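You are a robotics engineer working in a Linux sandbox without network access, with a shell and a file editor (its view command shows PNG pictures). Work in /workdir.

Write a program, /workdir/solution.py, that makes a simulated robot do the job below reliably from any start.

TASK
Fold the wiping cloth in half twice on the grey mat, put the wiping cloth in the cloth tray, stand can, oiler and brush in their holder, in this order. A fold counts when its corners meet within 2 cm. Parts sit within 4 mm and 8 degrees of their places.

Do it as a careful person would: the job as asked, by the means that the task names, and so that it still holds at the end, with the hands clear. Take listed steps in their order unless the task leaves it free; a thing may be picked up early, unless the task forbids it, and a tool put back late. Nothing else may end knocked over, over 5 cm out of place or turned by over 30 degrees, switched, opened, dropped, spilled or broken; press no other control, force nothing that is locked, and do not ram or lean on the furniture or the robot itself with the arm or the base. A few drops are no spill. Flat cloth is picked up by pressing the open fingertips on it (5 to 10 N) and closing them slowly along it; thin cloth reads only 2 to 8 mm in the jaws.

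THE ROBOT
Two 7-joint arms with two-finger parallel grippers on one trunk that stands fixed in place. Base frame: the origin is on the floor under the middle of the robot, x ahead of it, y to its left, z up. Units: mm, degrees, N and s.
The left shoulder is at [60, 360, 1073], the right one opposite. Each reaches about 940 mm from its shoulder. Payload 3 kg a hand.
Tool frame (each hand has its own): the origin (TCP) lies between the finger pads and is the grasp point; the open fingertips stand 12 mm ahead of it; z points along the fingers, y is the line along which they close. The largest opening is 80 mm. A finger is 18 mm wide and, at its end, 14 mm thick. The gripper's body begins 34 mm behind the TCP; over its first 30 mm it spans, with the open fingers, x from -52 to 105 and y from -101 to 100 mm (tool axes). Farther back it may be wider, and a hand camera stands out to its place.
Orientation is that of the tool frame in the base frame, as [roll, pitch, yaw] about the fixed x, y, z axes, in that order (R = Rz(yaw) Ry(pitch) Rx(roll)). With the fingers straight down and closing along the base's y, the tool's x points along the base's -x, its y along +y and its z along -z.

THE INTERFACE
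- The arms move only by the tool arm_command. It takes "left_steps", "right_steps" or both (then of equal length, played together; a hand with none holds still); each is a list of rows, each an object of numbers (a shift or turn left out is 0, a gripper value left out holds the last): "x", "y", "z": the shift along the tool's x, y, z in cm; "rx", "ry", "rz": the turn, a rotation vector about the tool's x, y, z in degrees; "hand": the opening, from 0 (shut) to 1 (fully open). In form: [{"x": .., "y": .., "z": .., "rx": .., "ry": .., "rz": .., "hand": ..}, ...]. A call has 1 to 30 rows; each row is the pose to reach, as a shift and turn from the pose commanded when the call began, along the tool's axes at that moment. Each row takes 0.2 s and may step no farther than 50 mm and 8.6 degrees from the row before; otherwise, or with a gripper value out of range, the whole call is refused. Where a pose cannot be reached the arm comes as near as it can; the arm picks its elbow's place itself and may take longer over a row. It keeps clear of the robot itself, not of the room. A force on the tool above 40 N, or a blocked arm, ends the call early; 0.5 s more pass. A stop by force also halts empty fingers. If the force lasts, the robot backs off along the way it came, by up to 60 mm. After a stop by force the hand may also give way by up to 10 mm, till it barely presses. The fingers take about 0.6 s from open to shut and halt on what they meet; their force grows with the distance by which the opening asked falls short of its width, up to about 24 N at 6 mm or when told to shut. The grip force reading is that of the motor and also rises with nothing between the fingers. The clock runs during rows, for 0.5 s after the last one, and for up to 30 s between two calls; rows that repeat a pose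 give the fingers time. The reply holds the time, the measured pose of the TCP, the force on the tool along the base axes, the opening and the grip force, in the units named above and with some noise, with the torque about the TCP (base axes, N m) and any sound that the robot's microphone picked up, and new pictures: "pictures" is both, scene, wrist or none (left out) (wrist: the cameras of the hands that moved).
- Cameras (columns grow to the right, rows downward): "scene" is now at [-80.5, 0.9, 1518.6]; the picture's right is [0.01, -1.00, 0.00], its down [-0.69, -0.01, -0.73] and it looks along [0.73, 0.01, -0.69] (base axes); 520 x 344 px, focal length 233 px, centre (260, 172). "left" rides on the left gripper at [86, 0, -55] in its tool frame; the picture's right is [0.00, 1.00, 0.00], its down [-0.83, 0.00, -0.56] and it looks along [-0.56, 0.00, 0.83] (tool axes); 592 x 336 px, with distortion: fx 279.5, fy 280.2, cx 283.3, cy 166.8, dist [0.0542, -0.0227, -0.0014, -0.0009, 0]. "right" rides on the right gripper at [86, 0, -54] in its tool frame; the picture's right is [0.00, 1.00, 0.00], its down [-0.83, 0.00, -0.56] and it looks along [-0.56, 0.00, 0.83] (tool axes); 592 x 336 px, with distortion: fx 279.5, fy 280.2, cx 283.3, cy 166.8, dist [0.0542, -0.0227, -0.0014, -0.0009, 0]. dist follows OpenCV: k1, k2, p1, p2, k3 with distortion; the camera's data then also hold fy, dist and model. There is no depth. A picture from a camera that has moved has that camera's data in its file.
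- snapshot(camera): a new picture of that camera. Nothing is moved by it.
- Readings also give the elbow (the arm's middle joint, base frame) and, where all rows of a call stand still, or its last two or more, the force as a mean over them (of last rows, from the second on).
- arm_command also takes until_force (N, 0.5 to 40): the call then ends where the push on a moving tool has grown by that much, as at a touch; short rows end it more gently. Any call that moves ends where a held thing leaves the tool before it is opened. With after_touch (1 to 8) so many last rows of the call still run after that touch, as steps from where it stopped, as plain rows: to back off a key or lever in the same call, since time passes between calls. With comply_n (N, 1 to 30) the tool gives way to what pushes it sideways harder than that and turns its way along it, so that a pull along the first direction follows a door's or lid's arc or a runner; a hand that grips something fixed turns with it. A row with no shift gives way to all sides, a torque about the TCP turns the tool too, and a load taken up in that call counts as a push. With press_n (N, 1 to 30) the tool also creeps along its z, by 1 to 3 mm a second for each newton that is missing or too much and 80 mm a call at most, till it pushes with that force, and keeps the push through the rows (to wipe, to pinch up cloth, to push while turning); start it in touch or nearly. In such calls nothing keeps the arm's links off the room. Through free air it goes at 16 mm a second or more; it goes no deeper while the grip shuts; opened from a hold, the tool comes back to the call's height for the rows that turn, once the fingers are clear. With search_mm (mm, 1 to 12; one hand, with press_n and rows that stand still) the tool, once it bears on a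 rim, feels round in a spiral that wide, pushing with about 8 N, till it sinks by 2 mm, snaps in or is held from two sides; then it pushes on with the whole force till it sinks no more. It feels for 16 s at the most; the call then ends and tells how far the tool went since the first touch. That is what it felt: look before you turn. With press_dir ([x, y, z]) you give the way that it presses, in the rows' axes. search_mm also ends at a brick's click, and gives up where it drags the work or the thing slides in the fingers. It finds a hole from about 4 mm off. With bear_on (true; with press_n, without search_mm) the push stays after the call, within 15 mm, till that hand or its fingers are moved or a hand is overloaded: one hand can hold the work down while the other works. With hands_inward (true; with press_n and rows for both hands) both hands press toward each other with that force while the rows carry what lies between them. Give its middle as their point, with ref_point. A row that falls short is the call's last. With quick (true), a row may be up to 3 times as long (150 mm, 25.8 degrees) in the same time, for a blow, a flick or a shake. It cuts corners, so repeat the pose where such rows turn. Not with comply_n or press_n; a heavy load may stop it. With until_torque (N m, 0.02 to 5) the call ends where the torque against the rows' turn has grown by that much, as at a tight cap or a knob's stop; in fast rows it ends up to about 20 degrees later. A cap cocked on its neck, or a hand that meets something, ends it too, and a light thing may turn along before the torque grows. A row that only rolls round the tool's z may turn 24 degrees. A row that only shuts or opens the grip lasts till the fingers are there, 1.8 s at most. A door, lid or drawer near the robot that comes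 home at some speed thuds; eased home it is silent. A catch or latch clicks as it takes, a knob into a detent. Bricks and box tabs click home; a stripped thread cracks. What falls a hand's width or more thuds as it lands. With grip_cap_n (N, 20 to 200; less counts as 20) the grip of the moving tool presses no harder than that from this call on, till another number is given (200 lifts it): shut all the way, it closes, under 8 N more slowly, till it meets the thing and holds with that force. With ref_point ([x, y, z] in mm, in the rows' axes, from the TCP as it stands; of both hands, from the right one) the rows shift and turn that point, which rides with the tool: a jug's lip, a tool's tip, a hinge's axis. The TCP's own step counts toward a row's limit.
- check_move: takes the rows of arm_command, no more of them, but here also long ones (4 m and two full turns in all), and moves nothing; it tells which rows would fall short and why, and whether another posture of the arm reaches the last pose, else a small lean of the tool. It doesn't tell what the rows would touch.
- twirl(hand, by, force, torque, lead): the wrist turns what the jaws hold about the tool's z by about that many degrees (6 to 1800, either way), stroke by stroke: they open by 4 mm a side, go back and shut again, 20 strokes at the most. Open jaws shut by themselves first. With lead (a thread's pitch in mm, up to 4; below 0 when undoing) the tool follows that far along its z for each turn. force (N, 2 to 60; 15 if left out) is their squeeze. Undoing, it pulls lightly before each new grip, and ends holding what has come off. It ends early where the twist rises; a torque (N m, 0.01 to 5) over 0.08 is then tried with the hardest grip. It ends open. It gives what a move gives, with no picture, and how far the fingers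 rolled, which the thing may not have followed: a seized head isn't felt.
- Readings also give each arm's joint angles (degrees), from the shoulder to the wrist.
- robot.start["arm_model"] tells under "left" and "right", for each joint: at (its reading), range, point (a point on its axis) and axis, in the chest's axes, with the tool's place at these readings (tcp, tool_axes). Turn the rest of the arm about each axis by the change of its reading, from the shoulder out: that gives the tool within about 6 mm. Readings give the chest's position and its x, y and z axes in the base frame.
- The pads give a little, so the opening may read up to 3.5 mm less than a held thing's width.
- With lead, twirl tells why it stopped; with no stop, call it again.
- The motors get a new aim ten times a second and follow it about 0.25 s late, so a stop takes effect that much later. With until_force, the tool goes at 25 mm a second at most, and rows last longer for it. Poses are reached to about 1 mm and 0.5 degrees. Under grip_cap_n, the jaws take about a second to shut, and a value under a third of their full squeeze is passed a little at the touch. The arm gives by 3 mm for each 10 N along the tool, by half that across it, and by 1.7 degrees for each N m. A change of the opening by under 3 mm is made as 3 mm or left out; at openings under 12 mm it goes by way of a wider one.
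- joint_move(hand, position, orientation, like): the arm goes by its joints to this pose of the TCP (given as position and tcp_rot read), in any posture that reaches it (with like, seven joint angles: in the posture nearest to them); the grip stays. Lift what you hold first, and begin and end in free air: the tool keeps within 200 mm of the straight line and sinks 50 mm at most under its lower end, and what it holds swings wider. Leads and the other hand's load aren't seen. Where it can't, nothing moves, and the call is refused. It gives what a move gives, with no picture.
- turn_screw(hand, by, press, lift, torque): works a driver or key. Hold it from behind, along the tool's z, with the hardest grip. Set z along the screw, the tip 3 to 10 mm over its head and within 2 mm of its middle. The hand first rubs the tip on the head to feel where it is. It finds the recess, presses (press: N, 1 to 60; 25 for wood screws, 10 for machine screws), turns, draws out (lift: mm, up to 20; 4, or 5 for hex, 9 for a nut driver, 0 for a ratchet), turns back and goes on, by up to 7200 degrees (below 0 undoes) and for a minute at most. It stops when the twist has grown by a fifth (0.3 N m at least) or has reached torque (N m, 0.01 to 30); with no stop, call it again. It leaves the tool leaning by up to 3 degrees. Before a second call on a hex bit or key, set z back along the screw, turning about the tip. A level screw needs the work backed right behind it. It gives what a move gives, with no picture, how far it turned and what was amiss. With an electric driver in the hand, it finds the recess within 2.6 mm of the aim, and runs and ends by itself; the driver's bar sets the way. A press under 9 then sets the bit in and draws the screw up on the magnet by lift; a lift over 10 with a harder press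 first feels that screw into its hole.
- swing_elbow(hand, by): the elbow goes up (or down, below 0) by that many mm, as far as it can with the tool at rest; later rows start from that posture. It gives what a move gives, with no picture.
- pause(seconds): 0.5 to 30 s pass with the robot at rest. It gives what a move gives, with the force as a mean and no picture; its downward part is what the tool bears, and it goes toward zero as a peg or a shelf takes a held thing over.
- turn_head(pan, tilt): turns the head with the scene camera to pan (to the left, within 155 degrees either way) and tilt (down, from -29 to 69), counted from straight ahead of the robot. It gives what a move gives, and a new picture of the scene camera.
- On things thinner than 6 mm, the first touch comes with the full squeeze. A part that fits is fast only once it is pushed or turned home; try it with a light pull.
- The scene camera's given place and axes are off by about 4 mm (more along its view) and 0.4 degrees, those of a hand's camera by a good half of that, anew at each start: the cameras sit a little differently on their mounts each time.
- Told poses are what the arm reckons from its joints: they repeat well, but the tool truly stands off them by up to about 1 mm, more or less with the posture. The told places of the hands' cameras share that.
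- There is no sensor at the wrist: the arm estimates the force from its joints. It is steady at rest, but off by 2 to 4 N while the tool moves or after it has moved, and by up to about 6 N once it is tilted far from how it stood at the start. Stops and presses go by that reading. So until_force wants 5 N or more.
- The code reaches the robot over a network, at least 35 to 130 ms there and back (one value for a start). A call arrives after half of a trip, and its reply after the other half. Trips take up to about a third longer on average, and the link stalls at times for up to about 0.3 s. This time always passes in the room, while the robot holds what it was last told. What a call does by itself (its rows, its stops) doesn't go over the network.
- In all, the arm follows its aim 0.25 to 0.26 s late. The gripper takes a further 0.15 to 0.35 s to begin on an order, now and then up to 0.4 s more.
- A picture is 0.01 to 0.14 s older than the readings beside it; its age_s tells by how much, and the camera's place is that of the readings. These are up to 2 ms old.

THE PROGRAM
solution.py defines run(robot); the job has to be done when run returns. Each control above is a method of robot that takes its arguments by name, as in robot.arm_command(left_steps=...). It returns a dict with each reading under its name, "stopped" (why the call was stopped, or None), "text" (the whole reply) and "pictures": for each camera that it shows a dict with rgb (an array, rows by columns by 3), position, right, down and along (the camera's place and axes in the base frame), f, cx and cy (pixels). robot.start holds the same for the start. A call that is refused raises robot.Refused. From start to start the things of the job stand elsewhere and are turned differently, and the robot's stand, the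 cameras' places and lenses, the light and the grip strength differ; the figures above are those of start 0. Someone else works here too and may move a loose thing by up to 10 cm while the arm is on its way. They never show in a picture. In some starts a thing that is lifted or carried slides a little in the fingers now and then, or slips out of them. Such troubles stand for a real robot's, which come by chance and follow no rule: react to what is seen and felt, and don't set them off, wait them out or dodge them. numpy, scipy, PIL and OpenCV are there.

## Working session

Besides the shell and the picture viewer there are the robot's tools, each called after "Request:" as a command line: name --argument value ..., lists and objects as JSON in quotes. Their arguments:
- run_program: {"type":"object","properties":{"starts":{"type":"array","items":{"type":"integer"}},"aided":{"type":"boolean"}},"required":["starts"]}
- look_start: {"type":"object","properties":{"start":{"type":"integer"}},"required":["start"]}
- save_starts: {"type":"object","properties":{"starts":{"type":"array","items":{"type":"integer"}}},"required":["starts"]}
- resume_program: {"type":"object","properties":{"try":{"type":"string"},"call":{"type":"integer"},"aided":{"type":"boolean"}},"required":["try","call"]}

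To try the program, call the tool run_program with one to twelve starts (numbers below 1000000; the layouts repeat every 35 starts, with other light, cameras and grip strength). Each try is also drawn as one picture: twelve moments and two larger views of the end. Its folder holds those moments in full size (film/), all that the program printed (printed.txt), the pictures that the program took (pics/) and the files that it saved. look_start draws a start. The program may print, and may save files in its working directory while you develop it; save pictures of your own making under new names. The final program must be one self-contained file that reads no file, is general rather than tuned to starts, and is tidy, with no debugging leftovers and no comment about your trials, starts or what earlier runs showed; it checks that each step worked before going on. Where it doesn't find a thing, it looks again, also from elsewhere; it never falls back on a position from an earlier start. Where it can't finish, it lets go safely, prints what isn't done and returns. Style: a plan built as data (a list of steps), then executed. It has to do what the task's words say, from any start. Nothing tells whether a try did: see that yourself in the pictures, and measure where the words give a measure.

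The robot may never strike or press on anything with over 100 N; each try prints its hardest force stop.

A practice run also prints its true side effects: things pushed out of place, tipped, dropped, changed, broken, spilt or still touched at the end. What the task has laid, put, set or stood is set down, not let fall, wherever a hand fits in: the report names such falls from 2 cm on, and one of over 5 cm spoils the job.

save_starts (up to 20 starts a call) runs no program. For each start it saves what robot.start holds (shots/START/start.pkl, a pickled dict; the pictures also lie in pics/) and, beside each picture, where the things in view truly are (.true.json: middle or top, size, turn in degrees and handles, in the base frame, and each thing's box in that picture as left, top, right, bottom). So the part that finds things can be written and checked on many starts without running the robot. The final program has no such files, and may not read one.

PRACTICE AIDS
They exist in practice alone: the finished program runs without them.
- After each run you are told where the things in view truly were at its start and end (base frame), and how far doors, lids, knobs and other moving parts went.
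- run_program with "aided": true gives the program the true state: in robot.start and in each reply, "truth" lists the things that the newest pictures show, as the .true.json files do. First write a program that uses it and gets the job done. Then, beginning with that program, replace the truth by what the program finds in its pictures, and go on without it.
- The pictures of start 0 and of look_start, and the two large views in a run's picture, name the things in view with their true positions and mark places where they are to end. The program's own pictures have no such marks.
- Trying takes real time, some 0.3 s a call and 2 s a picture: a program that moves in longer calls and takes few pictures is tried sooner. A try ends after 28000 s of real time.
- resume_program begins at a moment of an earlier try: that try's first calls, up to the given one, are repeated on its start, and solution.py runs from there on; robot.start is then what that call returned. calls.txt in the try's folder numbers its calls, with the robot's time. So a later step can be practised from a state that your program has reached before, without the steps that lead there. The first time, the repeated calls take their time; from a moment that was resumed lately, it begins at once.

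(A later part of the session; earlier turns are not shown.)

Request:
run_program --starts '[0,1,2,3,4,5,6,7]' --aided true

```text
start 0: the program ran to its end; ended at 114 s after 48 calls; force stops 0; side effects: none; picture: runs/010_start0/film.png
truly, at the start (base frame, mm): wiping cloth middle [765.0, 195.0, 742.0], its own corners [[604.0, 327.0, 741.0], [633.0, 33.0, 741.0], [926.0, 79.0, 741.0], [899.0, 343.0, 741.0]], 95% lying open; grey mat top [760.0, 200.0, 740.0], turned -90.0 degrees; cloth tray top [818.0, -135.0, 744.0], turned -90.0 degrees; cleaner can middle [654.0, -308.0, 802.0], turned -65.0 degrees; oiler middle [858.0, -324.0, 792.0], turned -79.0 degrees; dusting brush middle [785.0, -331.0, 799.0], turned -78.0 degrees
truly, at the end (base frame, mm): wiping cloth middle [837.0, -90.0, 757.0], its own corners [[740.0, -86.0, 745.0], [798.0, 5.0, 741.0], [797.0, 6.0, 743.0], [743.0, -82.0, 745.0]], 30% lying open; grey mat top [760.0, 200.0, 740.0], turned -90.0 degrees; cloth tray top [818.0, -135.0, 744.0], turned -90.0 degrees; cleaner can middle [654.0, -308.0, 802.0], turned -65.0 degrees; oiler middle [858.0, -324.0, 792.0], turned -79.0 degrees; dusting brush middle [785.0, -331.0, 799.0], turned -78.0 degrees; cloth tray middle [818.0, -135.0, 755.0], turned -90.0 degrees
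variant 60 10 3 13 13 12 1
open (4.4, 3.6) 2.4 2.4
fold1 [[725, 309, 741], [725, 10, 741], [730, 12, 743], [732, 311, 742]] 0.51 756.0
open (16.0, 16.0) 0.0 0.0
fold2 300 [[565, 234, 741], [863, 230, 741], [861, 235, 743], [563, 241, 742]] 0.51 756.0
carry 4.4 4.4 197
tray 108 [[740, -86, 745], [798, 5, 741], [797, 6, 743], [743, -82, 745]] 0.3 784.0

start 1: the program ran to its end; ended at 124 s after 48 calls; force stops 0; side effects: none; picture: runs/010_start1/film.png
truly, at the start (base frame, mm): wiping cloth middle [765.0, 195.0, 742.0], its own corners [[604.0, 327.0, 741.0], [633.0, 33.0, 741.0], [926.0, 79.0, 741.0], [899.0, 343.0, 741.0]], 95% lying open; grey mat top [760.0, 200.0, 740.0], turned -90.0 degrees; cloth tray top [818.0, -135.0, 744.0], turned -90.0 degrees; cleaner can middle [628.0, -323.0, 802.0], turned -94.0 degrees; oiler middle [731.0, -333.0, 792.0], turned -125.0 degrees; dusting brush middle [849.0, -315.0, 799.0], turned -89.0 degrees; cloth tray middle [818.0, -135.0, 755.0], turned -90.0 degrees
truly, at the end (base frame, mm): wiping cloth middle [819.0, -148.0, 757.0], its own corners [[900.0, -117.0, 754.0], [903.0, -99.0, 751.0], [866.0, -80.0, 745.0], [838.0, -71.0, 745.0]], 23% lying open; grey mat top [760.0, 200.0, 740.0], turned -90.0 degrees; cloth tray top [818.0, -135.0, 744.0], turned -90.0 degrees; cleaner can middle [628.0, -323.0, 802.0], turned -94.0 degrees; oiler middle [731.0, -333.0, 792.0], turned -125.0 degrees; dusting brush middle [849.0, -315.0, 799.0], turned -89.0 degrees; cloth tray middle [818.0, -135.0, 755.0], turned -90.0 degrees
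variant 70 10 3 13 13 12 2
open (2.4, 2.4) 2.4 2.4
fold1 [[726, 308, 741], [725, 10, 741], [730, 12, 743], [731, 311, 742]] 0.51 756.0
open (11.2, 8.8) 10.9 3.7
fold2 52 [[712, 182, 741], [764, 188, 742], [738, 223, 741], [726, 214, 741]] 0.28 774.0
carry 7.8 4.1 68
tray 77 [[900, -117, 754], [903, -99, 751], [866, -80, 745], [838, -71, 745]] 0.23 784.0

start 2: the program ran to its end; ended at 105 s after 48 calls; force stops 0; side effects: none; picture: runs/010_start2/film.png
truly, at the start (base frame, mm): wiping cloth middle [765.0, 195.0, 742.0], its own corners [[604.0, 327.0, 741.0], [633.0, 33.0, 741.0], [926.0, 79.0, 741.0], [899.0, 343.0, 741.0]], 95% lying open; grey mat top [760.0, 200.0, 740.0], turned -90.0 degrees; cloth tray top [818.0, -135.0, 744.0], turned -90.0 degrees; cleaner can middle [600.0, -264.0, 802.0], turned -120.0 degrees; oiler middle [651.0, -328.0, 792.0], turned -87.0 degrees; dusting brush middle [716.0, -311.0, 799.0], turned -97.0 degrees; cloth tray middle [818.0, -135.0, 755.0], turned -90.0 degrees
truly, at the end (base frame, mm): wiping cloth middle [840.0, -112.0, 757.0], its own corners [[783.0, -89.0, 745.0], [819.0, -29.0, 757.0], [817.0, -32.0, 755.0], [742.0, -111.0, 745.0]], 26% lying open; grey mat top [760.0, 200.0, 740.0], turned -90.0 degrees; cloth tray top [818.0, -135.0, 744.0], turned -90.0 degrees; cleaner can middle [600.0, -264.0, 802.0], turned -120.0 degrees; oiler middle [651.0, -328.0, 792.0], turned -87.0 degrees; dusting brush middle [716.0, -311.0, 799.0], turned -97.0 degrees; cloth tray middle [818.0, -135.0, 755.0], turned -90.0 degrees
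variant 60 10 6 20 13 12 3
open (2.6, 2.4) 2.6 2.4
fold1 [[726, 307, 741], [723, 9, 741], [729, 11, 743], [732, 310, 742]] 0.5 756.0
open (44.0, 44.0) 0.0 0.0
fold2 299 [[566, 234, 741], [863, 228, 741], [861, 234, 743], [564, 240, 742]] 0.51 756.0
carry 3.4 3.4 158
tray 112 [[783, -89, 745], [819, -29, 757], [817, -32, 755], [742, -111, 745]] 0.26 794.0

start 3: the program ran to its end; ended at 115 s after 48 calls; force stops 0; side effects: none; picture: runs/010_start3/film.png
truly, at the start (base frame, mm): wiping cloth middle [765.0, 195.0, 742.0], its own corners [[604.0, 327.0, 741.0], [633.0, 33.0, 741.0], [926.0, 79.0, 741.0], [899.0, 343.0, 741.0]], 95% lying open; grey mat top [760.0, 200.0, 740.0], turned -90.0 degrees; cloth tray top [818.0, -135.0, 744.0], turned -90.0 degrees; cleaner can middle [596.0, -336.0, 802.0], turned -70.0 degrees; oiler middle [828.0, -326.0, 792.0], turned -91.0 degrees; dusting brush middle [704.0, -327.0, 799.0], turned -98.0 degrees; cloth tray middle [818.0, -135.0, 755.0], turned -90.0 degrees
truly, at the end (base frame, mm): wiping cloth middle [834.0, -87.0, 756.0], its own corners [[748.0, -82.0, 745.0], [792.0, 20.0, 741.0], [799.0, 27.0, 759.0], [747.0, -84.0, 745.0]], 31% lying open; grey mat top [760.0, 200.0, 740.0], turned -90.0 degrees; cloth tray top [818.0, -135.0, 744.0], turned -90.0 degrees; cleaner can middle [596.0, -336.0, 802.0], turned -70.0 degrees; oiler middle [828.0, -326.0, 792.0], turned -91.0 degrees; dusting brush middle [704.0, -327.0, 799.0], turned -98.0 degrees; cloth tray middle [818.0, -135.0, 755.0], turned -90.0 degrees
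variant 70 7 6 20 13 12 1
open (2.5, 2.5) 2.5 2.5
fold1 [[727, 308, 741], [724, 10, 741], [730, 12, 743], [731, 311, 742]] 0.51 756.0
open (0.0, 0.0) 0.0 0.0
fold2 299 [[566, 235, 741], [863, 228, 741], [861, 234, 743], [564, 240, 742]] 0.5 756.0
carry 6.0 4.5 195
tray 123 [[748, -82, 745], [792, 20, 741], [799, 27, 759], [747, -84, 745]] 0.31 786.0

start 4: the program ran to its end; ended at 137 s after 48 calls; force stops 0; side effects: none; picture: runs/010_start4/film.png
truly, at the start (base frame, mm): wiping cloth middle [765.0, 195.0, 742.0], its own corners [[604.0, 327.0, 741.0], [633.0, 33.0, 741.0], [926.0, 79.0, 741.0], [899.0, 343.0, 741.0]], 95% lying open; grey mat top [760.0, 200.0, 740.0], turned -90.0 degrees; cloth tray top [818.0, -135.0, 744.0], turned -90.0 degrees; cleaner can middle [586.0, -308.0, 802.0], turned -89.0 degrees; oiler middle [734.0, -287.0, 792.0], turned -116.0 degrees; dusting brush middle [706.0, -337.0, 799.0], turned -56.0 degrees; cloth tray middle [818.0, -135.0, 755.0], turned -90.0 degrees
truly, at the end (base frame, mm): wiping cloth middle [808.0, -131.0, 755.0], its own corners [[884.0, -79.0, 745.0], [887.0, -108.0, 769.0], [866.0, -53.0, 749.0], [850.0, -56.0, 745.0]], 24% lying open; grey mat top [760.0, 200.0, 740.0], turned -90.0 degrees; cloth tray top [818.0, -135.0, 744.0], turned -90.0 degrees; cleaner can middle [586.0, -308.0, 802.0], turned -89.0 degrees; oiler middle [734.0, -287.0, 792.0], turned -116.0 degrees; dusting brush middle [706.0, -337.0, 799.0], turned -56.0 degrees; cloth tray middle [818.0, -135.0, 755.0], turned -90.0 degrees
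variant 60 7 3 16 10 24 2
open (2.3, 2.3) 2.3 2.3
fold1 [[726, 309, 741], [726, 10, 742], [730, 12, 743], [731, 310, 742]] 0.51 756.0
open (9.6, 8.3) 9.6 2.9
fold2 61 [[713, 204, 741], [762, 182, 750], [730, 234, 746], [731, 233, 741]] 0.28 776.0
carry 5.2 5.2 51
tray 64 [[884, -79, 745], [887, -108, 769], [866, -53, 749], [850, -56, 745]] 0.24 781.0

start 5: the program ran to its end; ended at 121 s after 48 calls; force stops 0; side effects: none; picture: runs/010_start5/film.png
truly, at the start (base frame, mm): wiping cloth middle [765.0, 195.0, 742.0], its own corners [[604.0, 327.0, 741.0], [633.0, 33.0, 741.0], [926.0, 79.0, 741.0], [899.0, 343.0, 741.0]], 95% lying open; grey mat top [760.0, 200.0, 740.0], turned -90.0 degrees; cloth tray top [818.0, -135.0, 744.0], turned -90.0 degrees; cleaner can middle [646.0, -328.0, 802.0], turned -85.0 degrees; oiler middle [732.0, -332.0, 792.0], turned -68.0 degrees; dusting brush middle [739.0, -285.0, 799.0], turned -76.0 degrees
truly, at the end (base frame, mm): wiping cloth middle [793.0, -133.0, 760.0], its own corners [[853.0, -78.0, 745.0], [854.0, -91.0, 746.0], [862.0, -60.0, 745.0], [824.0, -74.0, 745.0]], 20% lying open; grey mat top [760.0, 200.0, 740.0], turned -90.0 degrees; cloth tray top [818.0, -135.0, 744.0], turned -90.0 degrees; cleaner can middle [646.0, -328.0, 802.0], turned -85.0 degrees; oiler middle [732.0, -332.0, 792.0], turned -68.0 degrees; dusting brush middle [739.0, -285.0, 799.0], turned -76.0 degrees; cloth tray middle [818.0, -135.0, 755.0], turned -90.0 degrees
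variant 80 10 6 18 15 16 3
open (3.4, 3.4) 2.4 2.4
fold1 [[725, 308, 741], [724, 10, 741], [729, 12, 743], [731, 310, 742]] 0.51 756.0
open (7.6, 7.8) 7.1 3.4
fold2 32 [[735, 218, 742], [734, 204, 744], [726, 233, 742], [713, 228, 741]] 0.26 776.0
carry 9.6 9.2 25
tray 40 [[853, -78, 745], [854, -91, 746], [862, -60, 745], [824, -74, 745]] 0.2 793.0

start 6: the program ran to its end; ended at 116 s after 48 calls; force stops 0; side effects: none; picture: runs/010_start6/film.png
truly, at the start (base frame, mm): wiping cloth middle [765.0, 195.0, 742.0], its own corners [[604.0, 327.0, 741.0], [633.0, 33.0, 741.0], [926.0, 79.0, 741.0], [899.0, 343.0, 741.0]], 95% lying open; grey mat top [760.0, 200.0, 740.0], turned -90.0 degrees; cloth tray top [818.0, -135.0, 744.0], turned -90.0 degrees; cleaner can middle [593.0, -320.0, 802.0], turned -77.0 degrees; oiler middle [790.0, -349.0, 792.0], turned -107.0 degrees; dusting brush middle [780.0, -280.0, 799.0], turned -112.0 degrees; cloth tray middle [818.0, -135.0, 755.0], turned -90.0 degrees
truly, at the end (base frame, mm): wiping cloth middle [840.0, -125.0, 758.0], its own corners [[865.0, -57.0, 745.0], [843.0, -77.0, 745.0], [881.0, -47.0, 745.0], [859.0, -50.0, 745.0]], 21% lying open; grey mat top [760.0, 200.0, 740.0], turned -90.0 degrees; cloth tray top [818.0, -135.0, 744.0], turned -90.0 degrees; cleaner can middle [593.0, -320.0, 802.0], turned -77.0 degrees; oiler middle [790.0, -349.0, 792.0], turned -107.0 degrees; dusting brush middle [780.0, -280.0, 799.0], turned -112.0 degrees; cloth tray middle [818.0, -135.0, 755.0], turned -90.0 degrees
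variant 50 10 3 16 10 12 1
open (2.3, 2.3) 2.3 2.3
fold1 [[727, 310, 741], [725, 11, 741], [729, 12, 743], [733, 311, 742]] 0.51 756.0
open (10.0, 1.8) 9.8 1.7
fold2 177 [[685, 116, 741], [779, 90, 741], [723, 258, 741], [711, 237, 741]] 0.34 779.0
carry 6.6 3.2 121
tray 48 [[865, -57, 745], [843, -77, 745], [881, -47, 745], [859, -50, 745]] 0.21 782.0

start 7: the program ran to its end; ended at 128 s after 48 calls; force stops 0; side effects: none; picture: runs/010_start7/film.png
truly, at the start (base frame, mm): wiping cloth middle [765.0, 195.0, 742.0], its own corners [[604.0, 327.0, 741.0], [633.0, 33.0, 741.0], [926.0, 79.0, 741.0], [899.0, 343.0, 741.0]], 95% lying open; grey mat top [760.0, 200.0, 740.0], turned -90.0 degrees; cloth tray top [818.0, -135.0, 744.0], turned -90.0 degrees; cleaner can middle [611.0, -287.0, 802.0], turned -114.0 degrees; oiler middle [692.0, -314.0, 792.0], turned -59.0 degrees; dusting brush middle [764.0, -346.0, 799.0], turned -54.0 degrees
truly, at the end (base frame, mm): wiping cloth middle [807.0, -137.0, 754.0], its own corners [[854.0, -74.0, 745.0], [864.0, -76.0, 745.0], [893.0, -64.0, 745.0], [822.0, -69.0, 745.0]], 24% lying open; grey mat top [760.0, 200.0, 740.0], turned -90.0 degrees; cloth tray top [818.0, -135.0, 744.0], turned -90.0 degrees; cleaner can middle [611.0, -287.0, 802.0], turned -114.0 degrees; oiler middle [692.0, -314.0, 792.0], turned -59.0 degrees; dusting brush middle [764.0, -346.0, 799.0], turned -54.0 degrees; cloth tray middle [818.0, -135.0, 755.0], turned -90.0 degrees
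variant 70 10 6 18 18 24 2
open (2.4, 2.4) 2.4 2.4
fold1 [[725, 307, 741], [722, 10, 741], [731, 12, 743], [730, 311, 742]] 0.51 756.0
open (4.6, 4.0) 4.2 4.0
fold2 23 [[719, 229, 741], [727, 227, 742], [732, 239, 743], [709, 235, 741]] 0.27 766.0
carry 7.2 6.4 17
tray 71 [[854, -74, 745], [864, -76, 745], [893, -64, 745], [822, -69, 745]] 0.24 777.0
```

```bash
cd /workdir; ls; ls dev runs; cat dev/lib0.py; cat dev/lib1.py; cat dev/e6.py; cat dev/tail.py; cat dev/mock.py
```

```text
dev
pics
runs
shots
solution.py
start0
survey.py
dev:
e1.py
e2.py
e3.py
e4.py
e5.py
e6.py
ids.py
last.py
lib0.py
lib1.py
mk.sh
mock.py
mont.py
tail.py

runs:
002_start1
004_start1
005_start1
006_start1
006_start2
006_start3
006_start4
007_start1
007_start2
007_start3
008_start1
008_start2
008_start3
009_start0
009_start1
009_start2
009_start3
009_start4
009_start5
009_start6
009_start7
010_start0
010_start1
010_start2
010_start3
010_start4
010_start5
010_start6
010_start7
import time, pickle, json
import numpy as np, cv2
from scipy.spatial.transform import Rotation as Rot, Slerp
np.set_printoptions(precision=1, suppress=True, linewidth=200)
DOWN = np.diag([-1., 1., -1.])
def Rz(a): return Rot.from_euler('z', a, degrees=True).as_matrix()
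def Ry(a): return Rot.from_euler('y', a, degrees=True).as_matrix()
def Rx(a): return Rot.from_euler('x', a, degrees=True).as_matrix()
def ori(yaw=0, fwd=0, left=0):
    """fingers down, yawed, then tips leaned forward (+x) / left (+y)"""
    return Rx(left) @ Ry(-fwd) @ Rz(yaw) @ DOWN
def V(*a): return np.array(a, float)
class Bot:
    def __init__(s, robot):
        s.r = robot; s.last = robot.start; s.n = 0; s.t0 = time.time(); s.log = []
        s.hand = {h: s.last[h+'_opening']/80 for h in ('left', 'right')}
    def pose(s, h):
        return np.array(s.last[h+'_position'], float), Rot.from_euler('xyz', s.last[h+'_tcp_rot'], degrees=True).as_matrix()
    def note(s, tag, r, hands=('left', 'right')):
        s.last = {**s.last, **r}; s.n += 1
        print(f"[{s.n}] {tag} t={r.get('t')} real={time.time()-s.t0:.0f} stop={r.get('stopped')}", *[f"| {h[0]} {r[h+'_position']} {r[h+'_tcp_rot']} F{r[h+'_ft_force']} o={r[h+'_opening']} g={r[h+'_grasp_force']}" for h in hands if h+'_position' in r])
        extra = [l for l in r['text'].split('\n') if not l.startswith(('left joints', 'right joints', 'stopped in', 't:', 'left_', 'right_', 'chest', 'head', 'pictures'))]
        if extra: print('     ', extra)
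        if r.get('pictures'):
            s.truth(r)
        return r
    def truth(s, r):
        s.log.append({k: v for k, v in r.items()})
        tr = r.get('truth')
        if tr:
            if isinstance(tr, dict): tr = tr.get('things', tr)
            for t in tr:
                if t['name'] == 'wiping cloth':
                    s.cloth = t
                    print('      cloth', {k: v for k, v in t.items() if k not in ('name', 'box', 'corners')})
    def snap(s, cam):
        r = s.r.snapshot(camera=cam); s.n += 1
        print(f'[{s.n}] snap {cam}'); s.truth(r)
        return r['pictures'][cam]
    def rows(s, h, poses):
        p0, R0 = s.pose(h); out = []
        for p, R, g in poses:
            d = R0.T @ (p - p0) / 10; w = Rot.from_matrix(R0.T @ R).as_rotvec(degrees=True)
            row = dict(zip(('x', 'y', 'z', 'rx', 'ry', 'rz'), map(float, [*d, *w])))
            if g is not None: row['hand'] = float(np.clip(g/80, 0, 1))
            out.append(row)
        return out
    def play(s, tag='', pictures=None, **kw):
        tr = {h: kw.pop(h) for h in ('left', 'right') if h in kw}
        n = len(next(iter(tr.values())))
        k = -(-n // 30); size = -(-n // k)
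        for i in range(0, n, size):
            a = {h+'_steps': s.rows(h, v[i:i+size]) for h, v in tr.items()}
            if pictures and i+size >= n: a['pictures'] = pictures
            r = s.note(tag, s.r.arm_command(**a, **kw), tuple(tr))
            if r['stopped']: break
        return r
    def go(s, tag='', step=40, turn=7.5, hold=0, n=None, **kw):
        """each hand: list of (p,R,opening) waypoints or one"""
        tr = {h: kw.pop(h) for h in ('left', 'right') if h in kw}
        tr = {h: ([v] if isinstance(v, tuple) else v) for h, v in tr.items()}
        cur = {h: s.pose(h) for h in tr}; out = {h: [] for h in tr}
        for i in range(len(next(iter(tr.values())))):
            m = 1; tgt = {}
            for h in tr:
                p, R, g = tr[h][i]
                p = cur[h][0] if p is None else np.array(p, float); R = cur[h][1] if R is None else R
                tgt[h] = (p, R, g)
                m = max(m, int(np.ceil(np.linalg.norm(p-cur[h][0])/step)), int(np.ceil(np.degrees(Rot.from_matrix(cur[h][1].T@R).magnitude())/turn)))
            if n: m = max(m, n)
            for h in tr:
                p, R, g = tgt[h]; w = Rot.from_matrix(cur[h][1].T@R).as_rotvec()
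                for j in range(1, m+1):
                    out[h].append((cur[h][0]+(p-cur[h][0])*j/m, cur[h][1]@Rot.from_rotvec(w*j/m).as_matrix(), g))
                cur[h] = (p, R)
        for h in tr: out[h] += [out[h][-1]]*hold
        return s.play(tag, **out, **kw)
    def raw(s, tag='', **kw):
        hs = tuple(h for h in ('left', 'right') if h+'_steps' in kw)
        return s.note(tag, s.r.arm_command(**kw), hs)
    def save(s):
        pickle.dump(s.log, open('log.pkl', 'wb'))
Z=V(0,0,1)
def unit(v): return v/np.linalg.norm(v)
def angle(v): return np.degrees(np.arctan2(v[1],v[0]))
def corners(b): 
    c=np.array(b.cloth['own_corners'],float); c[:,2]=0; return c
def rel(b,d,hands=('left','right'),g=None): return {h:(b.pose(h)[0]+d,None,g) for h in hands}
def press(b,hands,f=7,n=7,pictures=None):
    for h in hands: b.raw('touch',until_force=5,**{h+'_steps':[{'z':0.4*i} for i in range(1,6)]})
    n=4
    return b.raw('press',press_n=f,**({'pictures':pictures} if pictures else {}),**{h+'_steps':[{}]*n for h in hands})
def shut(b,hands,g0,f=7,n=8,pictures='wrist'):
    rows=[{'hand': float(g)} for g in np.linspace(g0/80,0,n)]+[{'hand':0}]*2
    return b.raw('pinch',press_n=f,pictures=pictures or 'none',**{h+'_steps':rows for h in hands})
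def opens(b,hands,g,pictures=None):
    return b.raw('open',**({'pictures':pictures} if pictures else {}),**{h+'_steps':[{'hand':g/80}]*3 for h in hands})
BOTH=('left','right')
import builtins
_logf=open('log.txt','w')
def print(*a,**k): builtins.print(*a,**k,file=_logf,flush=True)
def say(*a): builtins.print(*a); print(*a)
def cloth(b,tag=''): say(tag,[[int(x) for x in c] for c in b.cloth['own_corners']],b.cloth['lies_open'],b.cloth['top_z'])
def predrag(b):
    A,B,C,D=corners(b); u=unit(A-B); v=V(u[1],-u[0],0); ang=angle(v)
    RL,RR=ori(ang-90),ori(ang+90)
    pl=A+25*v-25*u; pr=B+25*v+25*u
    b.go('view', left=(pl+Z*850, RL, 0), right=(pr+Z*850, RR, 0))
    b.go('above', left=(pl+Z*761, RL, 0), right=(pr+Z*761, RR, 0), hold=1)
    press(b,BOTH,5)
    W=np.linalg.norm(pl-pr); z=b.pose('left')[0][2]
    b.go('drag', left=(V(587,160+W/2,z), ori(-90), 0), right=(V(587,160-W/2,z), ori(90), 0), step=10, press_n=5)
    b.go('up', **rel(b,Z*40,g=40), pictures='wrist')
def slide(b,p0,a0,path,g=80,f=5):
    R=ori(a0)
    b.go('above', left=[(p0+Z*800,R,g),(p0+Z*764,R,g)], hold=1)
    press(b,['left'],f); z=b.pose('left')[0][2]
    b.go('slide', left=[(p+Z*z,ori(a),g) for p,a in path], step=10, turn=5, press_n=f)
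    b.go('up', **rel(b,Z*40,['left']))
def spine(b,pl,pr,ang,g,f,lean,yc,x0,x1):
    def RR(h,a,fwd=0): return Rz(a)@(ori(-90,fwd,-lean) if h=='left' else ori(90,fwd,lean))
    u=unit(pl-pr); off=12*np.sin(np.radians(lean))
    pl=pl+off*u; pr=pr-off*u
    b.go('above', left=[(pl+Z*850+u*30, RR('left',ang), g),(pl+Z*790, RR('left',ang), g),(pl+Z*763, RR('left',ang), g)], right=[(pr+Z*850-u*30, RR('right',ang), g),(pr+Z*790, RR('right',ang), g),(pr+Z*763, RR('right',ang), g)], hold=1)
    press(b,BOTH,f); r=shut(b,BOTH,g,f,n=12); say(r['left_opening'],r['right_opening'])
    pl,pr=b.pose('left')[0],b.pose('right')[0]
    W=np.linalg.norm(pl-pr)-1; H=148-g/2+754
    def both(x,z,fwd=0): return dict(left=(V(x,yc+W/2,z),RR('left',0,fwd),0), right=(V(x,yc-W/2,z),RR('right',0,fwd),0))
    b.go('lift', left=(pl+V(0,0,70), None, 0), right=(pr+V(0,0,70), None, 0), step=15, pictures='wrist')
    b.go('lift', **both(x0,H+18,10), step=15, hold=3, pictures='wrist'); cloth(b,'hang')
    b.go('lay', **both(x0-45,H-17,5), step=15)
    b.go('lay', **both(x1,763,0), step=15, pictures='wrist')
    opens(b,BOTH,30)
    b.go('up', **rel(b,Z*60), step=15)
def spread(b):
    c=np.array(b.cloth['own_corners'],float)[:,:2]
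    return round(max(np.linalg.norm(p-q) for p in c for q in c))
def spine(b,pl,pr,ang,g,f,lean,yc,x0,x1,n=12,tilt=0,pics=None):
    def RR(h,a,fwd=0): return Rz(a)@Ry(-fwd)@(ori(-90,0,-lean) if h=='left' else ori(90,0,lean))
    u=unit(pl-pr); off=12*np.sin(np.radians(lean))
    pl=pl+off*u; pr=pr-off*u
    b.go('above', left=[(pl+Z*850+u*30, RR('left',ang), g),(pl+Z*790, RR('left',ang), g),(pl+Z*763, RR('left',ang), g)], right=[(pr+Z*850-u*30, RR('right',ang), g),(pr+Z*790, RR('right',ang), g),(pr+Z*763, RR('right',ang), g)], hold=1)
    press(b,BOTH,f); r=shut(b,BOTH,g,f,n=n,pictures=pics); o=(r['left_opening'],r['right_opening'])
    pl,pr=b.pose('left')[0],b.pose('right')[0]
    W=np.linalg.norm(pl-pr)-1; H=148-g/2+754
    def both(x,z,fwd=0): return dict(left=(V(x,yc+W/2,z),RR('left',0,fwd),0), right=(V(x,yc-W/2,z),RR('right',0,fwd),0))
    b.go('lift', left=(pl+V(0,0,70), None, 0), right=(pr+V(0,0,70), None, 0), step=15)
    r=b.go('lift', **both(x0,H+25,10), step=15, hold=3, pictures=pics); say('open',o,r['left_opening'],r['right_opening'])
    b.go('lay', **both(x0-45,H-12,5), step=15)
    b.go('lay', **both(x1+g/2-25,765,tilt), step=15, pictures=pics)
    opens(b,BOTH,30)
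    b.go('up', **rel(b,V(-15,0,60)), step=15)
def upto_turn(b,turn=90):
    A,B,C,D=corners(b); u=unit(A-B); v=V(u[1],-u[0],0)
    slide(b,(A+B)/2+50*v,angle(v),[(V(565+50,160,0),0)])
    b.go('view', left=(V(600,170,950), ori(0), 60), pictures='wrist')
    A,B,C,D=corners(b); u=unit(A+D-B-C); v=V(u[1],-u[0],0); ang=angle(v)
    spine(b,(A+D)/2-14*u+v,(B+C)/2+14*u+v,ang,40,7,0,160,745,600,tilt=15)
    b.go('view', left=(V(600,170,950), ori(0), 60), right=(V(560,-120,950), ori(90), 80), pictures='wrist'); cloth(b,'fold1')
    A,B,C,D=corners(b); u=unit(A+D-B-C); v=V(u[1],-u[0],0); ang=angle(v)
    p=(A+B+C+D)/4-v*74
    slide(b,p,ang,[(V(700,160,0),turn*0.15),(V(711,160,0),turn)])
    b.go('view', left=(V(711,260,900), ori(-90), 60), pictures='wrist')
def run(robot):
    b = Bot(robot); b.truth(robot.start); k=start_id(robot)
    g,f,lean,iso,iss,n,T={0:(60,10,3,13,13,12,1),1:(70,10,3,13,13,12,2),2:(60,10,6,20,13,12,3),3:(70,7,6,20,13,12,1),4:(60,7,3,16,10,24,2),5:(80,10,6,18,15,16,3),
      6:(50,10,3,16,10,12,1),7:(70,10,6,18,18,24,2)}[k]
    say('variant',g,f,lean,iso,iss,n,T)
    upto_turn(b,90)
    A,B,C,D=corners(b); v=-unit(A+D-B-C); u=V(-v[1],v[0],0); ang=angle(v)
    p=(A+B+C+D)/4+v*5
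    spine(b,p-iso*u,p-(148-iss)*u,ang,g,f,lean,160,745,600,n=n,tilt=20,pics='wrist')
    b.go('view', left=(V(580,190,900), ori(0), 60), right=(V(560,-120,950), ori(90), 80), pictures='wrist'); cloth(b,f'fold2 {spread(b)}')
    b.go('away', left=(V(560,380,950), ori(0), 60))
    xs=corners(b)[:,0].mean()-146
    g,x={1:(70,xs-8+35),2:(70,xs+10+35),3:(80,xs+10+40)}[T]; R=ori(90)
    b.go('above', right=[(V(x,160,850),R,g),(V(x,160,768),R,g)], hold=1)
    press(b,['right'],10,n=8); r=shut(b,['right'],g,10,n=14); o=r['right_opening']
    r=b.go('lift', right=[(V(x+20,160,830),R,0),(V(x+50,150,900),R,0)], step=15, pictures='wrist'); say('carry',o,r['right_opening'],spread(b))
    b.go('carry', right=[(V(885,-135,885),ori(90,25),0)], step=20, hold=3)
    b.go('lay', right=[(V(850,-135,850),ori(90,18),0),(V(745+g/2,-135,770),R,0)], step=15, pictures='wrist')
    press(b,['right'],5,n=6)
    b.raw('spread',right_steps=[{'hand':float(h)} for h in np.linspace(0,g/80,10)],press_n=5)
    b.go('view', right=[(V(745+g/2,-135,850),R,g),(V(720,-135,900),ori(0),80)], pictures='wrist'); cloth(b,f'tray {spread(b)}')
    b.save()
_run=run
def run(robot):
    import traceback
    try: _run(robot)
    except Exception as e:
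        print(traceback.format_exc()); say('ERROR',repr(e)[:200])
"""kinematic stand-in for the robot: catches refused calls and Python errors before a real try"""
import sys,pickle,runpy,json,os,numpy as np
from scipy.spatial.transform import Rotation as Rot
class Refused(Exception): pass
class Mock:
    Refused=Refused
    def __init__(s,k):
        s.start=pickle.load(open(f'/workdir/shots/{k}/start.pkl','rb')); s.start['truth']=json.load(open(f'/workdir/shots/{k}/pics/000_scene.true.json'))['things']; s.s=dict(s.start)
    def arm_command(s,**kw):
        assert kw.get('pictures','none') in ('both','scene','wrist','none'),kw
        for h in ('left','right'):
            rows=kw.get(h+'_steps')
            if rows is None: continue
            assert 1<=len(rows)<=30; json.dumps(rows)
            p=np.array(s.s[h+'_position']); R=Rot.from_euler('xyz',s.s[h+'_tcp_rot'],degrees=True); d0=np.zeros(3); w0=Rot.identity()
            for r in rows:
                d=np.array([r.get(a,0) for a in 'xyz'])*10; w=Rot.from_rotvec([r.get('r'+a,0) for a in 'xyz'],degrees=True)
                assert np.linalg.norm(d-d0)<=50 and np.degrees((w0.inv()*w).magnitude())<=8.6,r
                d0,w0=d,w
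                if 'hand' in r: assert 0<=r['hand']<=1; s.s[h+'_opening']=max(4.5,r['hand']*80)
            s.s[h+'_position']=list(p+R.apply(d0)); s.s[h+'_tcp_rot']=list((R*w0).as_euler('xyz',degrees=True))
        return dict(s.s)
    def __getattr__(s,n): return lambda **kw: dict(s.s)
os.makedirs('/tmp/mock',exist_ok=True); os.chdir('/tmp/mock')
runpy.run_path('/workdir/solution.py')['run'](Mock(int(sys.argv[1])))
```

```bash
cd /workdir; cat dev/last.py dev/mont.py; for k in 0 2 3 7; do echo == $k; grep -n -A2 "pinch" runs/010_start$k/log.txt | cut -c1-330; done; ls runs/010_start7/pics
```

```text
import glob,subprocess,os,sys
# last.py runs cols scale idx...  e.g. l-1 r-2
fs=[]
from PIL import Image, ImageDraw
cols=int(sys.argv[2]); sc=float(sys.argv[3])
for r in sys.argv[1].split(','):
    run=sorted(glob.glob(f'/workdir/runs/{r}*'))[0]
    for t in sys.argv[4:]:
        c={'l':'left','r':'right','s':'scene'}[t[0]]
        fs.append(sorted(glob.glob(f'{run}/pics/*_{c}.png'))[int(t[1:])])
W,H=int(592*sc),int(340*sc)
im=Image.new('RGB',(W*cols,H*(-(-len(fs)//cols))))
for i,f in enumerate(fs):
    a=Image.open(f).convert('RGB'); k=min(W/a.width,H/a.height); a=a.resize((int(a.width*k),int(a.height*k)),Image.LANCZOS)
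    ImageDraw.Draw(a).text((3,3),f.split('/')[-3]+' '+os.path.basename(f),fill=(255,0,0))
    im.paste(a,(i%cols*W,i//cols*H))
im.save('/workdir/pics/m.png')
import sys,glob,os,numpy as np
from PIL import Image, ImageDraw
# mont.py run cols scale names...
runs=sys.argv[1].split(","); cols=int(sys.argv[2]); sc=float(sys.argv[3]); fs=[]
for run,n in [(sorted(glob.glob(f"/workdir/runs/{r}*"))[0],n) for r in runs for n in sys.argv[4:]]:
    fs+=sorted(glob.glob(f'{run}/pics/{n}*.png')) or sorted(glob.glob(f'{run}/{n}*.png'))
W,H=int(592*sc),int(344*sc)
im=Image.new('RGB',(W*cols,H*(-(-len(fs)//cols))))
for i,f in enumerate(fs):
    a=Image.open(f).convert('RGB'); k=min(W/a.width,H/a.height); a=a.resize((int(a.width*k),int(a.height*k)),Image.LANCZOS)
    ImageDraw.Draw(a).text((3,3),os.path.basename(f),fill=(255,0,0))
    im.paste(a,(i%cols*W,i//cols*H))
im.save('/workdir/pics/m.png')
== 0
14:[11] pinch t=27.6 real=53 stop=None | l [707.6, 299.5, 754.2] [179.7, -0.1, 91.9] F[0.1, 0.1, 6.5] o=4.4 g=2.6 | r [715.2, 34.1, 753.9] [-179.6, 0.0, -88.4] F[-0.7, -0.1, 7.0] o=3.6 g=2.5
15-[12] lift t=29.1 real=58 stop=None | l [706.6, 300.0, 819.0] [179.8, -0.1, 91.9] F[1.2, 0.6, -0.7] o=2.4 g=24.3 | r [714.9, 33.5, 819.8] [-179.7, -0.1, -88.3] F[1.2, -1.6, -2.8] o=2.4 g=24.1
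16-[13] lift t=31.7 real=65 stop=None | l [746.2, 292.0, 907.4] [170.2, 0.0, 90.0] F[-1.0, 0.3, 0.1] o=2.4 g=24.0 | r [745.3, 27.7, 906.5] [-170.1, -0.1, -90.2] F[1.4, 0.5, -3.2] o=2.4 g=23.8
--
38:[29] pinch t=65.1 real=125 stop=None | l [710.7, 186.7, 764.7] [179.9, 0.0, -40.0] F[1.5, 0.5, 2.0] o=16.0 g=0.1 | r [568.9, -108.7, 841.7] [179.8, 0.2, -90.3] F[0.3, 0.4, -0.7] o=16.0 g=0.1
39-      ['left hand out of reach, approached as far as the arm can: row 9 (row 9: joint 7 at its end (1 is at the shoulder); short by 0.0 mm and 0.0 degrees)']
40-      cloth {'centre': [712.0, 166.0, 742.0], 'top_z': 756.0, 'own_corners': [[565.0, 234.0, 741.0], [863.0, 230.0, 741.0], [861.0, 235.0, 743.0], [563.0, 241.0, 742.0]], 'lies_open': 0.51}
--
60:[41] pinch t=91.7 real=173 stop=None | r [596.0, 162.0, 754.2] [-179.3, 0.3, -90.3] F[2.3, -0.1, 9.1] o=4.4 g=24.1
61-      cloth {'centre': [688.0, 165.0, 744.0], 'top_z': 771.0, 'own_corners': [[553.0, 201.0, 741.0], [834.0, 227.0, 741.0], [832.0, 233.0, 743.0], [548.0, 211.0, 740.0]], 'lies_open': 0.46}
62-[42] lift t=94.8 real=185 stop=None | r [644.1, 149.5, 893.5] [179.4, -0.4, -89.7] F[-1.1, -0.6, -3.1] o=4.4 g=23.9
== 2
14:[11] pinch t=20.9 real=40 stop=None | l [707.1, 300.4, 754.3] [179.8, 0.1, 92.4] F[-2.0, 0.7, 6.6] o=2.6 g=26.9 | r [717.3, 35.8, 754.2] [-179.7, 0.1, -87.8] F[-0.1, 0.4, 6.6] o=2.4 g=31.2
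15-[12] lift t=22.4 real=45 stop=None | l [705.9, 300.6, 819.4] [180.0, 0.0, 92.4] F[-1.4, 2.1, -0.9] o=2.6 g=25.6 | r [716.4, 35.3, 819.0] [-179.9, -0.1, -87.8] F[-1.1, 1.4, 0.2] o=2.4 g=31.3
16-[13] lift t=25.0 real=53 stop=None | l [745.7, 291.6, 906.7] [170.3, -0.2, 89.9] F[-1.9, 0.4, 1.0] o=2.6 g=26.8 | r [746.2, 28.7, 907.3] [-170.0, 0.2, -89.9] F[-1.5, -0.5, 0.9] o=2.4 g=30.6
--
38:[29] pinch t=58.2 real=111 stop=None | l [710.3, 185.6, 770.1] [179.7, 0.0, -39.6] F[-1.6, 2.2, 0.4] o=44.0 g=0.1 | r [569.2, -109.3, 909.9] [-179.8, 0.0, -90.0] F[-0.4, -0.8, 2.4] o=44.0 g=0.0
39-      ['left hand out of reach, approached as far as the arm can: row 4 (row 4: joint 7 at its end (1 is at the shoulder); short by 0.0 mm and 0.0 degrees)']
40-      cloth {'centre': [712.0, 165.0, 742.0], 'top_z': 756.0, 'own_corners': [[566.0, 234.0, 741.0], [863.0, 228.0, 741.0], [861.0, 234.0, 743.0], [564.0, 240.0, 742.0]], 'lies_open': 0.51}
--
60:[41] pinch t=84.1 real=157 stop=None | r [619.1, 160.6, 755.1] [179.9, 0.1, -89.9] F[0.1, -1.1, 9.4] o=3.4 g=31.7
61-      cloth {'centre': [691.0, 163.0, 746.0], 'top_z': 785.0, 'own_corners': [[586.0, 231.0, 741.0], [830.0, 224.0, 741.0], [826.0, 230.0, 743.0], [594.0, 235.0, 744.0]], 'lies_open': 0.4}
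62-[42] lift t=87.5 real=170 stop=None | r [666.4, 149.1, 894.8] [-180.0, -0.1, -90.3] F[0.5, -0.7, 1.1] o=3.4 g=32.0
== 3
14:[11] pinch t=22.5 real=43 stop=None | l [708.2, 299.0, 753.8] [179.8, -0.1, 91.8] F[-2.3, -0.8, 8.0] o=2.5 g=22.6 | r [715.8, 34.2, 753.7] [-179.8, 0.2, -88.1] F[-1.5, 0.7, 7.0] o=2.5 g=17.6
15-[12] lift t=24.2 real=49 stop=None | l [706.8, 299.6, 818.7] [-180.0, -0.1, 91.9] F[0.3, -2.1, -1.2] o=2.5 g=21.5 | r [716.0, 33.4, 819.3] [180.0, 0.0, -88.1] F[-1.9, -0.1, -1.0] o=2.5 g=16.8
16-[13] lift t=26.8 real=58 stop=None | l [745.2, 291.6, 907.7] [170.2, 0.1, 89.8] F[-1.2, -1.7, -0.6] o=2.5 g=21.9 | r [744.7, 28.8, 907.2] [-170.3, -0.2, -89.8] F[-1.5, 0.8, 0.6] o=2.5 g=18.1
--
38:[29] pinch t=61.6 real=119 stop=None | l [710.1, 187.9, 772.0] [179.8, 0.3, -39.6] F[-1.7, -1.0, -1.7] o=0.0 g=16.7 | r [568.5, -110.1, 897.9] [179.9, 0.4, -89.8] F[-0.5, -0.9, 1.6] o=0.0 g=15.8
39-      cloth {'centre': [712.0, 165.0, 742.0], 'top_z': 756.0, 'own_corners': [[566.0, 235.0, 741.0], [863.0, 228.0, 741.0], [861.0, 234.0, 743.0], [564.0, 240.0, 742.0]], 'lies_open': 0.5}
40-[30] lift t=63.3 real=120 stop=None | l [709.9, 188.3, 841.3] [179.8, 0.3, -39.6] F[-0.4, -1.1, -1.2] o=0.0 g=17.7 | r [568.7, -109.0, 968.3] [179.9, 0.4, -89.9] F[-0.4, 0.5, -1.5] o=0.0 g=16.3
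--
59:[41] pinch t=94.1 real=177 stop=None | r [596.0, 160.3, 753.9] [-179.7, -0.2, -90.2] F[-0.2, -2.5, 10.0] o=6.0 g=6.2
60-      cloth {'centre': [688.0, 164.0, 744.0], 'top_z': 771.0, 'own_corners': [[553.0, 205.0, 741.0], [836.0, 226.0, 741.0], [833.0, 232.0, 743.0], [548.0, 211.0, 740.0]], 'lies_open': 0.46}
61-[42] lift t=97.2 real=188 stop=None | r [643.5, 149.3, 894.6] [179.5, -0.1, -89.8] F[0.2, -0.3, 0.7] o=4.5 g=22.1
== 7
14:[11] pinch t=25.7 real=48 stop=None | l [708.8, 299.7, 754.1] [179.8, -0.3, 91.7] F[-0.3, -0.6, 6.7] o=2.4 g=24.6 | r [716.5, 34.2, 754.2] [-179.8, 0.0, -88.2] F[-0.2, 1.3, 6.9] o=2.4 g=24.0
15-[12] lift t=27.3 real=53 stop=None | l [707.8, 300.4, 819.0] [180.0, -0.3, 91.7] F[0.8, 0.0, -0.6] o=2.4 g=24.4 | r [715.3, 33.3, 819.1] [179.6, -0.2, -88.2] F[-0.2, 1.2, -0.3] o=2.4 g=24.3
16-[13] lift t=29.9 real=60 stop=None | l [744.6, 292.0, 907.6] [169.7, -0.1, 90.2] F[1.5, -1.2, 0.4] o=2.4 g=23.7 | r [744.9, 28.4, 908.0] [-170.0, 0.0, -89.6] F[1.2, 0.4, 0.3] o=2.4 g=24.2
--
36:[29] pinch t=75.0 real=164 stop=None | l [719.9, 215.7, 755.8] [179.7, 5.9, 88.4] F[-1.2, -1.6, 10.1] o=4.6 g=24.5 | r [716.4, 104.4, 755.1] [-179.5, 6.4, -91.7] F[0.9, 1.9, 9.9] o=4.0 g=23.5
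37-      cloth {'centre': [717.0, 162.0, 745.0], 'top_z': 776.0, 'own_corners': [[601.0, 231.0, 741.0], [835.0, 221.0, 741.0], [834.0, 235.0, 742.0], [599.0, 238.0, 742.0]], 'lies_open': 0.4}
38-[30] lift t=76.7 real=171 stop=None | l [720.0, 216.2, 820.8] [179.9, 6.1, 88.4] F[0.2, -1.1, -0.4] o=4.2 g=24.2 | r [715.9, 103.9, 818.3] [-179.7, 6.2, -91.7] F[0.3, 1.3, 0.4] o=4.0 g=24.2
--
54:[41] pinch t=107.9 real=282 stop=None | r [621.5, 160.1, 755.9] [-179.8, 0.2, -89.9] F[-0.2, -0.2, 9.9] o=7.2 g=11.9
55-      cloth {'centre': [647.0, 163.0, 748.0], 'top_z': 774.0, 'own_corners': [[706.0, 229.0, 741.0], [713.0, 224.0, 742.0], [718.0, 233.0, 742.0], [695.0, 235.0, 742.0]], 'lies_open': 0.2}
56-[42] lift t=110.9 real=294 stop=None | r [669.7, 149.9, 894.8] [179.9, -0.4, -89.9] F[-0.8, 0.0, 0.9] o=6.4 g=10.0
000_left.json
000_left.png
000_right.json
000_right.png
000_scene.json
000_scene.png
007_left.json
007_left.png
023_left.json
023_left.png
023_right.json
023_right.png
031_left.json
031_left.png
038_left.json
038_left.png
038_right.json
038_right.png
041_left.json
041_left.png
041_right.json
041_right.png
044_left.json
044_left.png
044_right.json
044_right.png
048_left.json
048_left.png
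048_right.json
048_right.png
055_right.json
055_right.png
057_right.json
057_right.png
060_right.json
060_right.png
065_right.json
065_right.png
```

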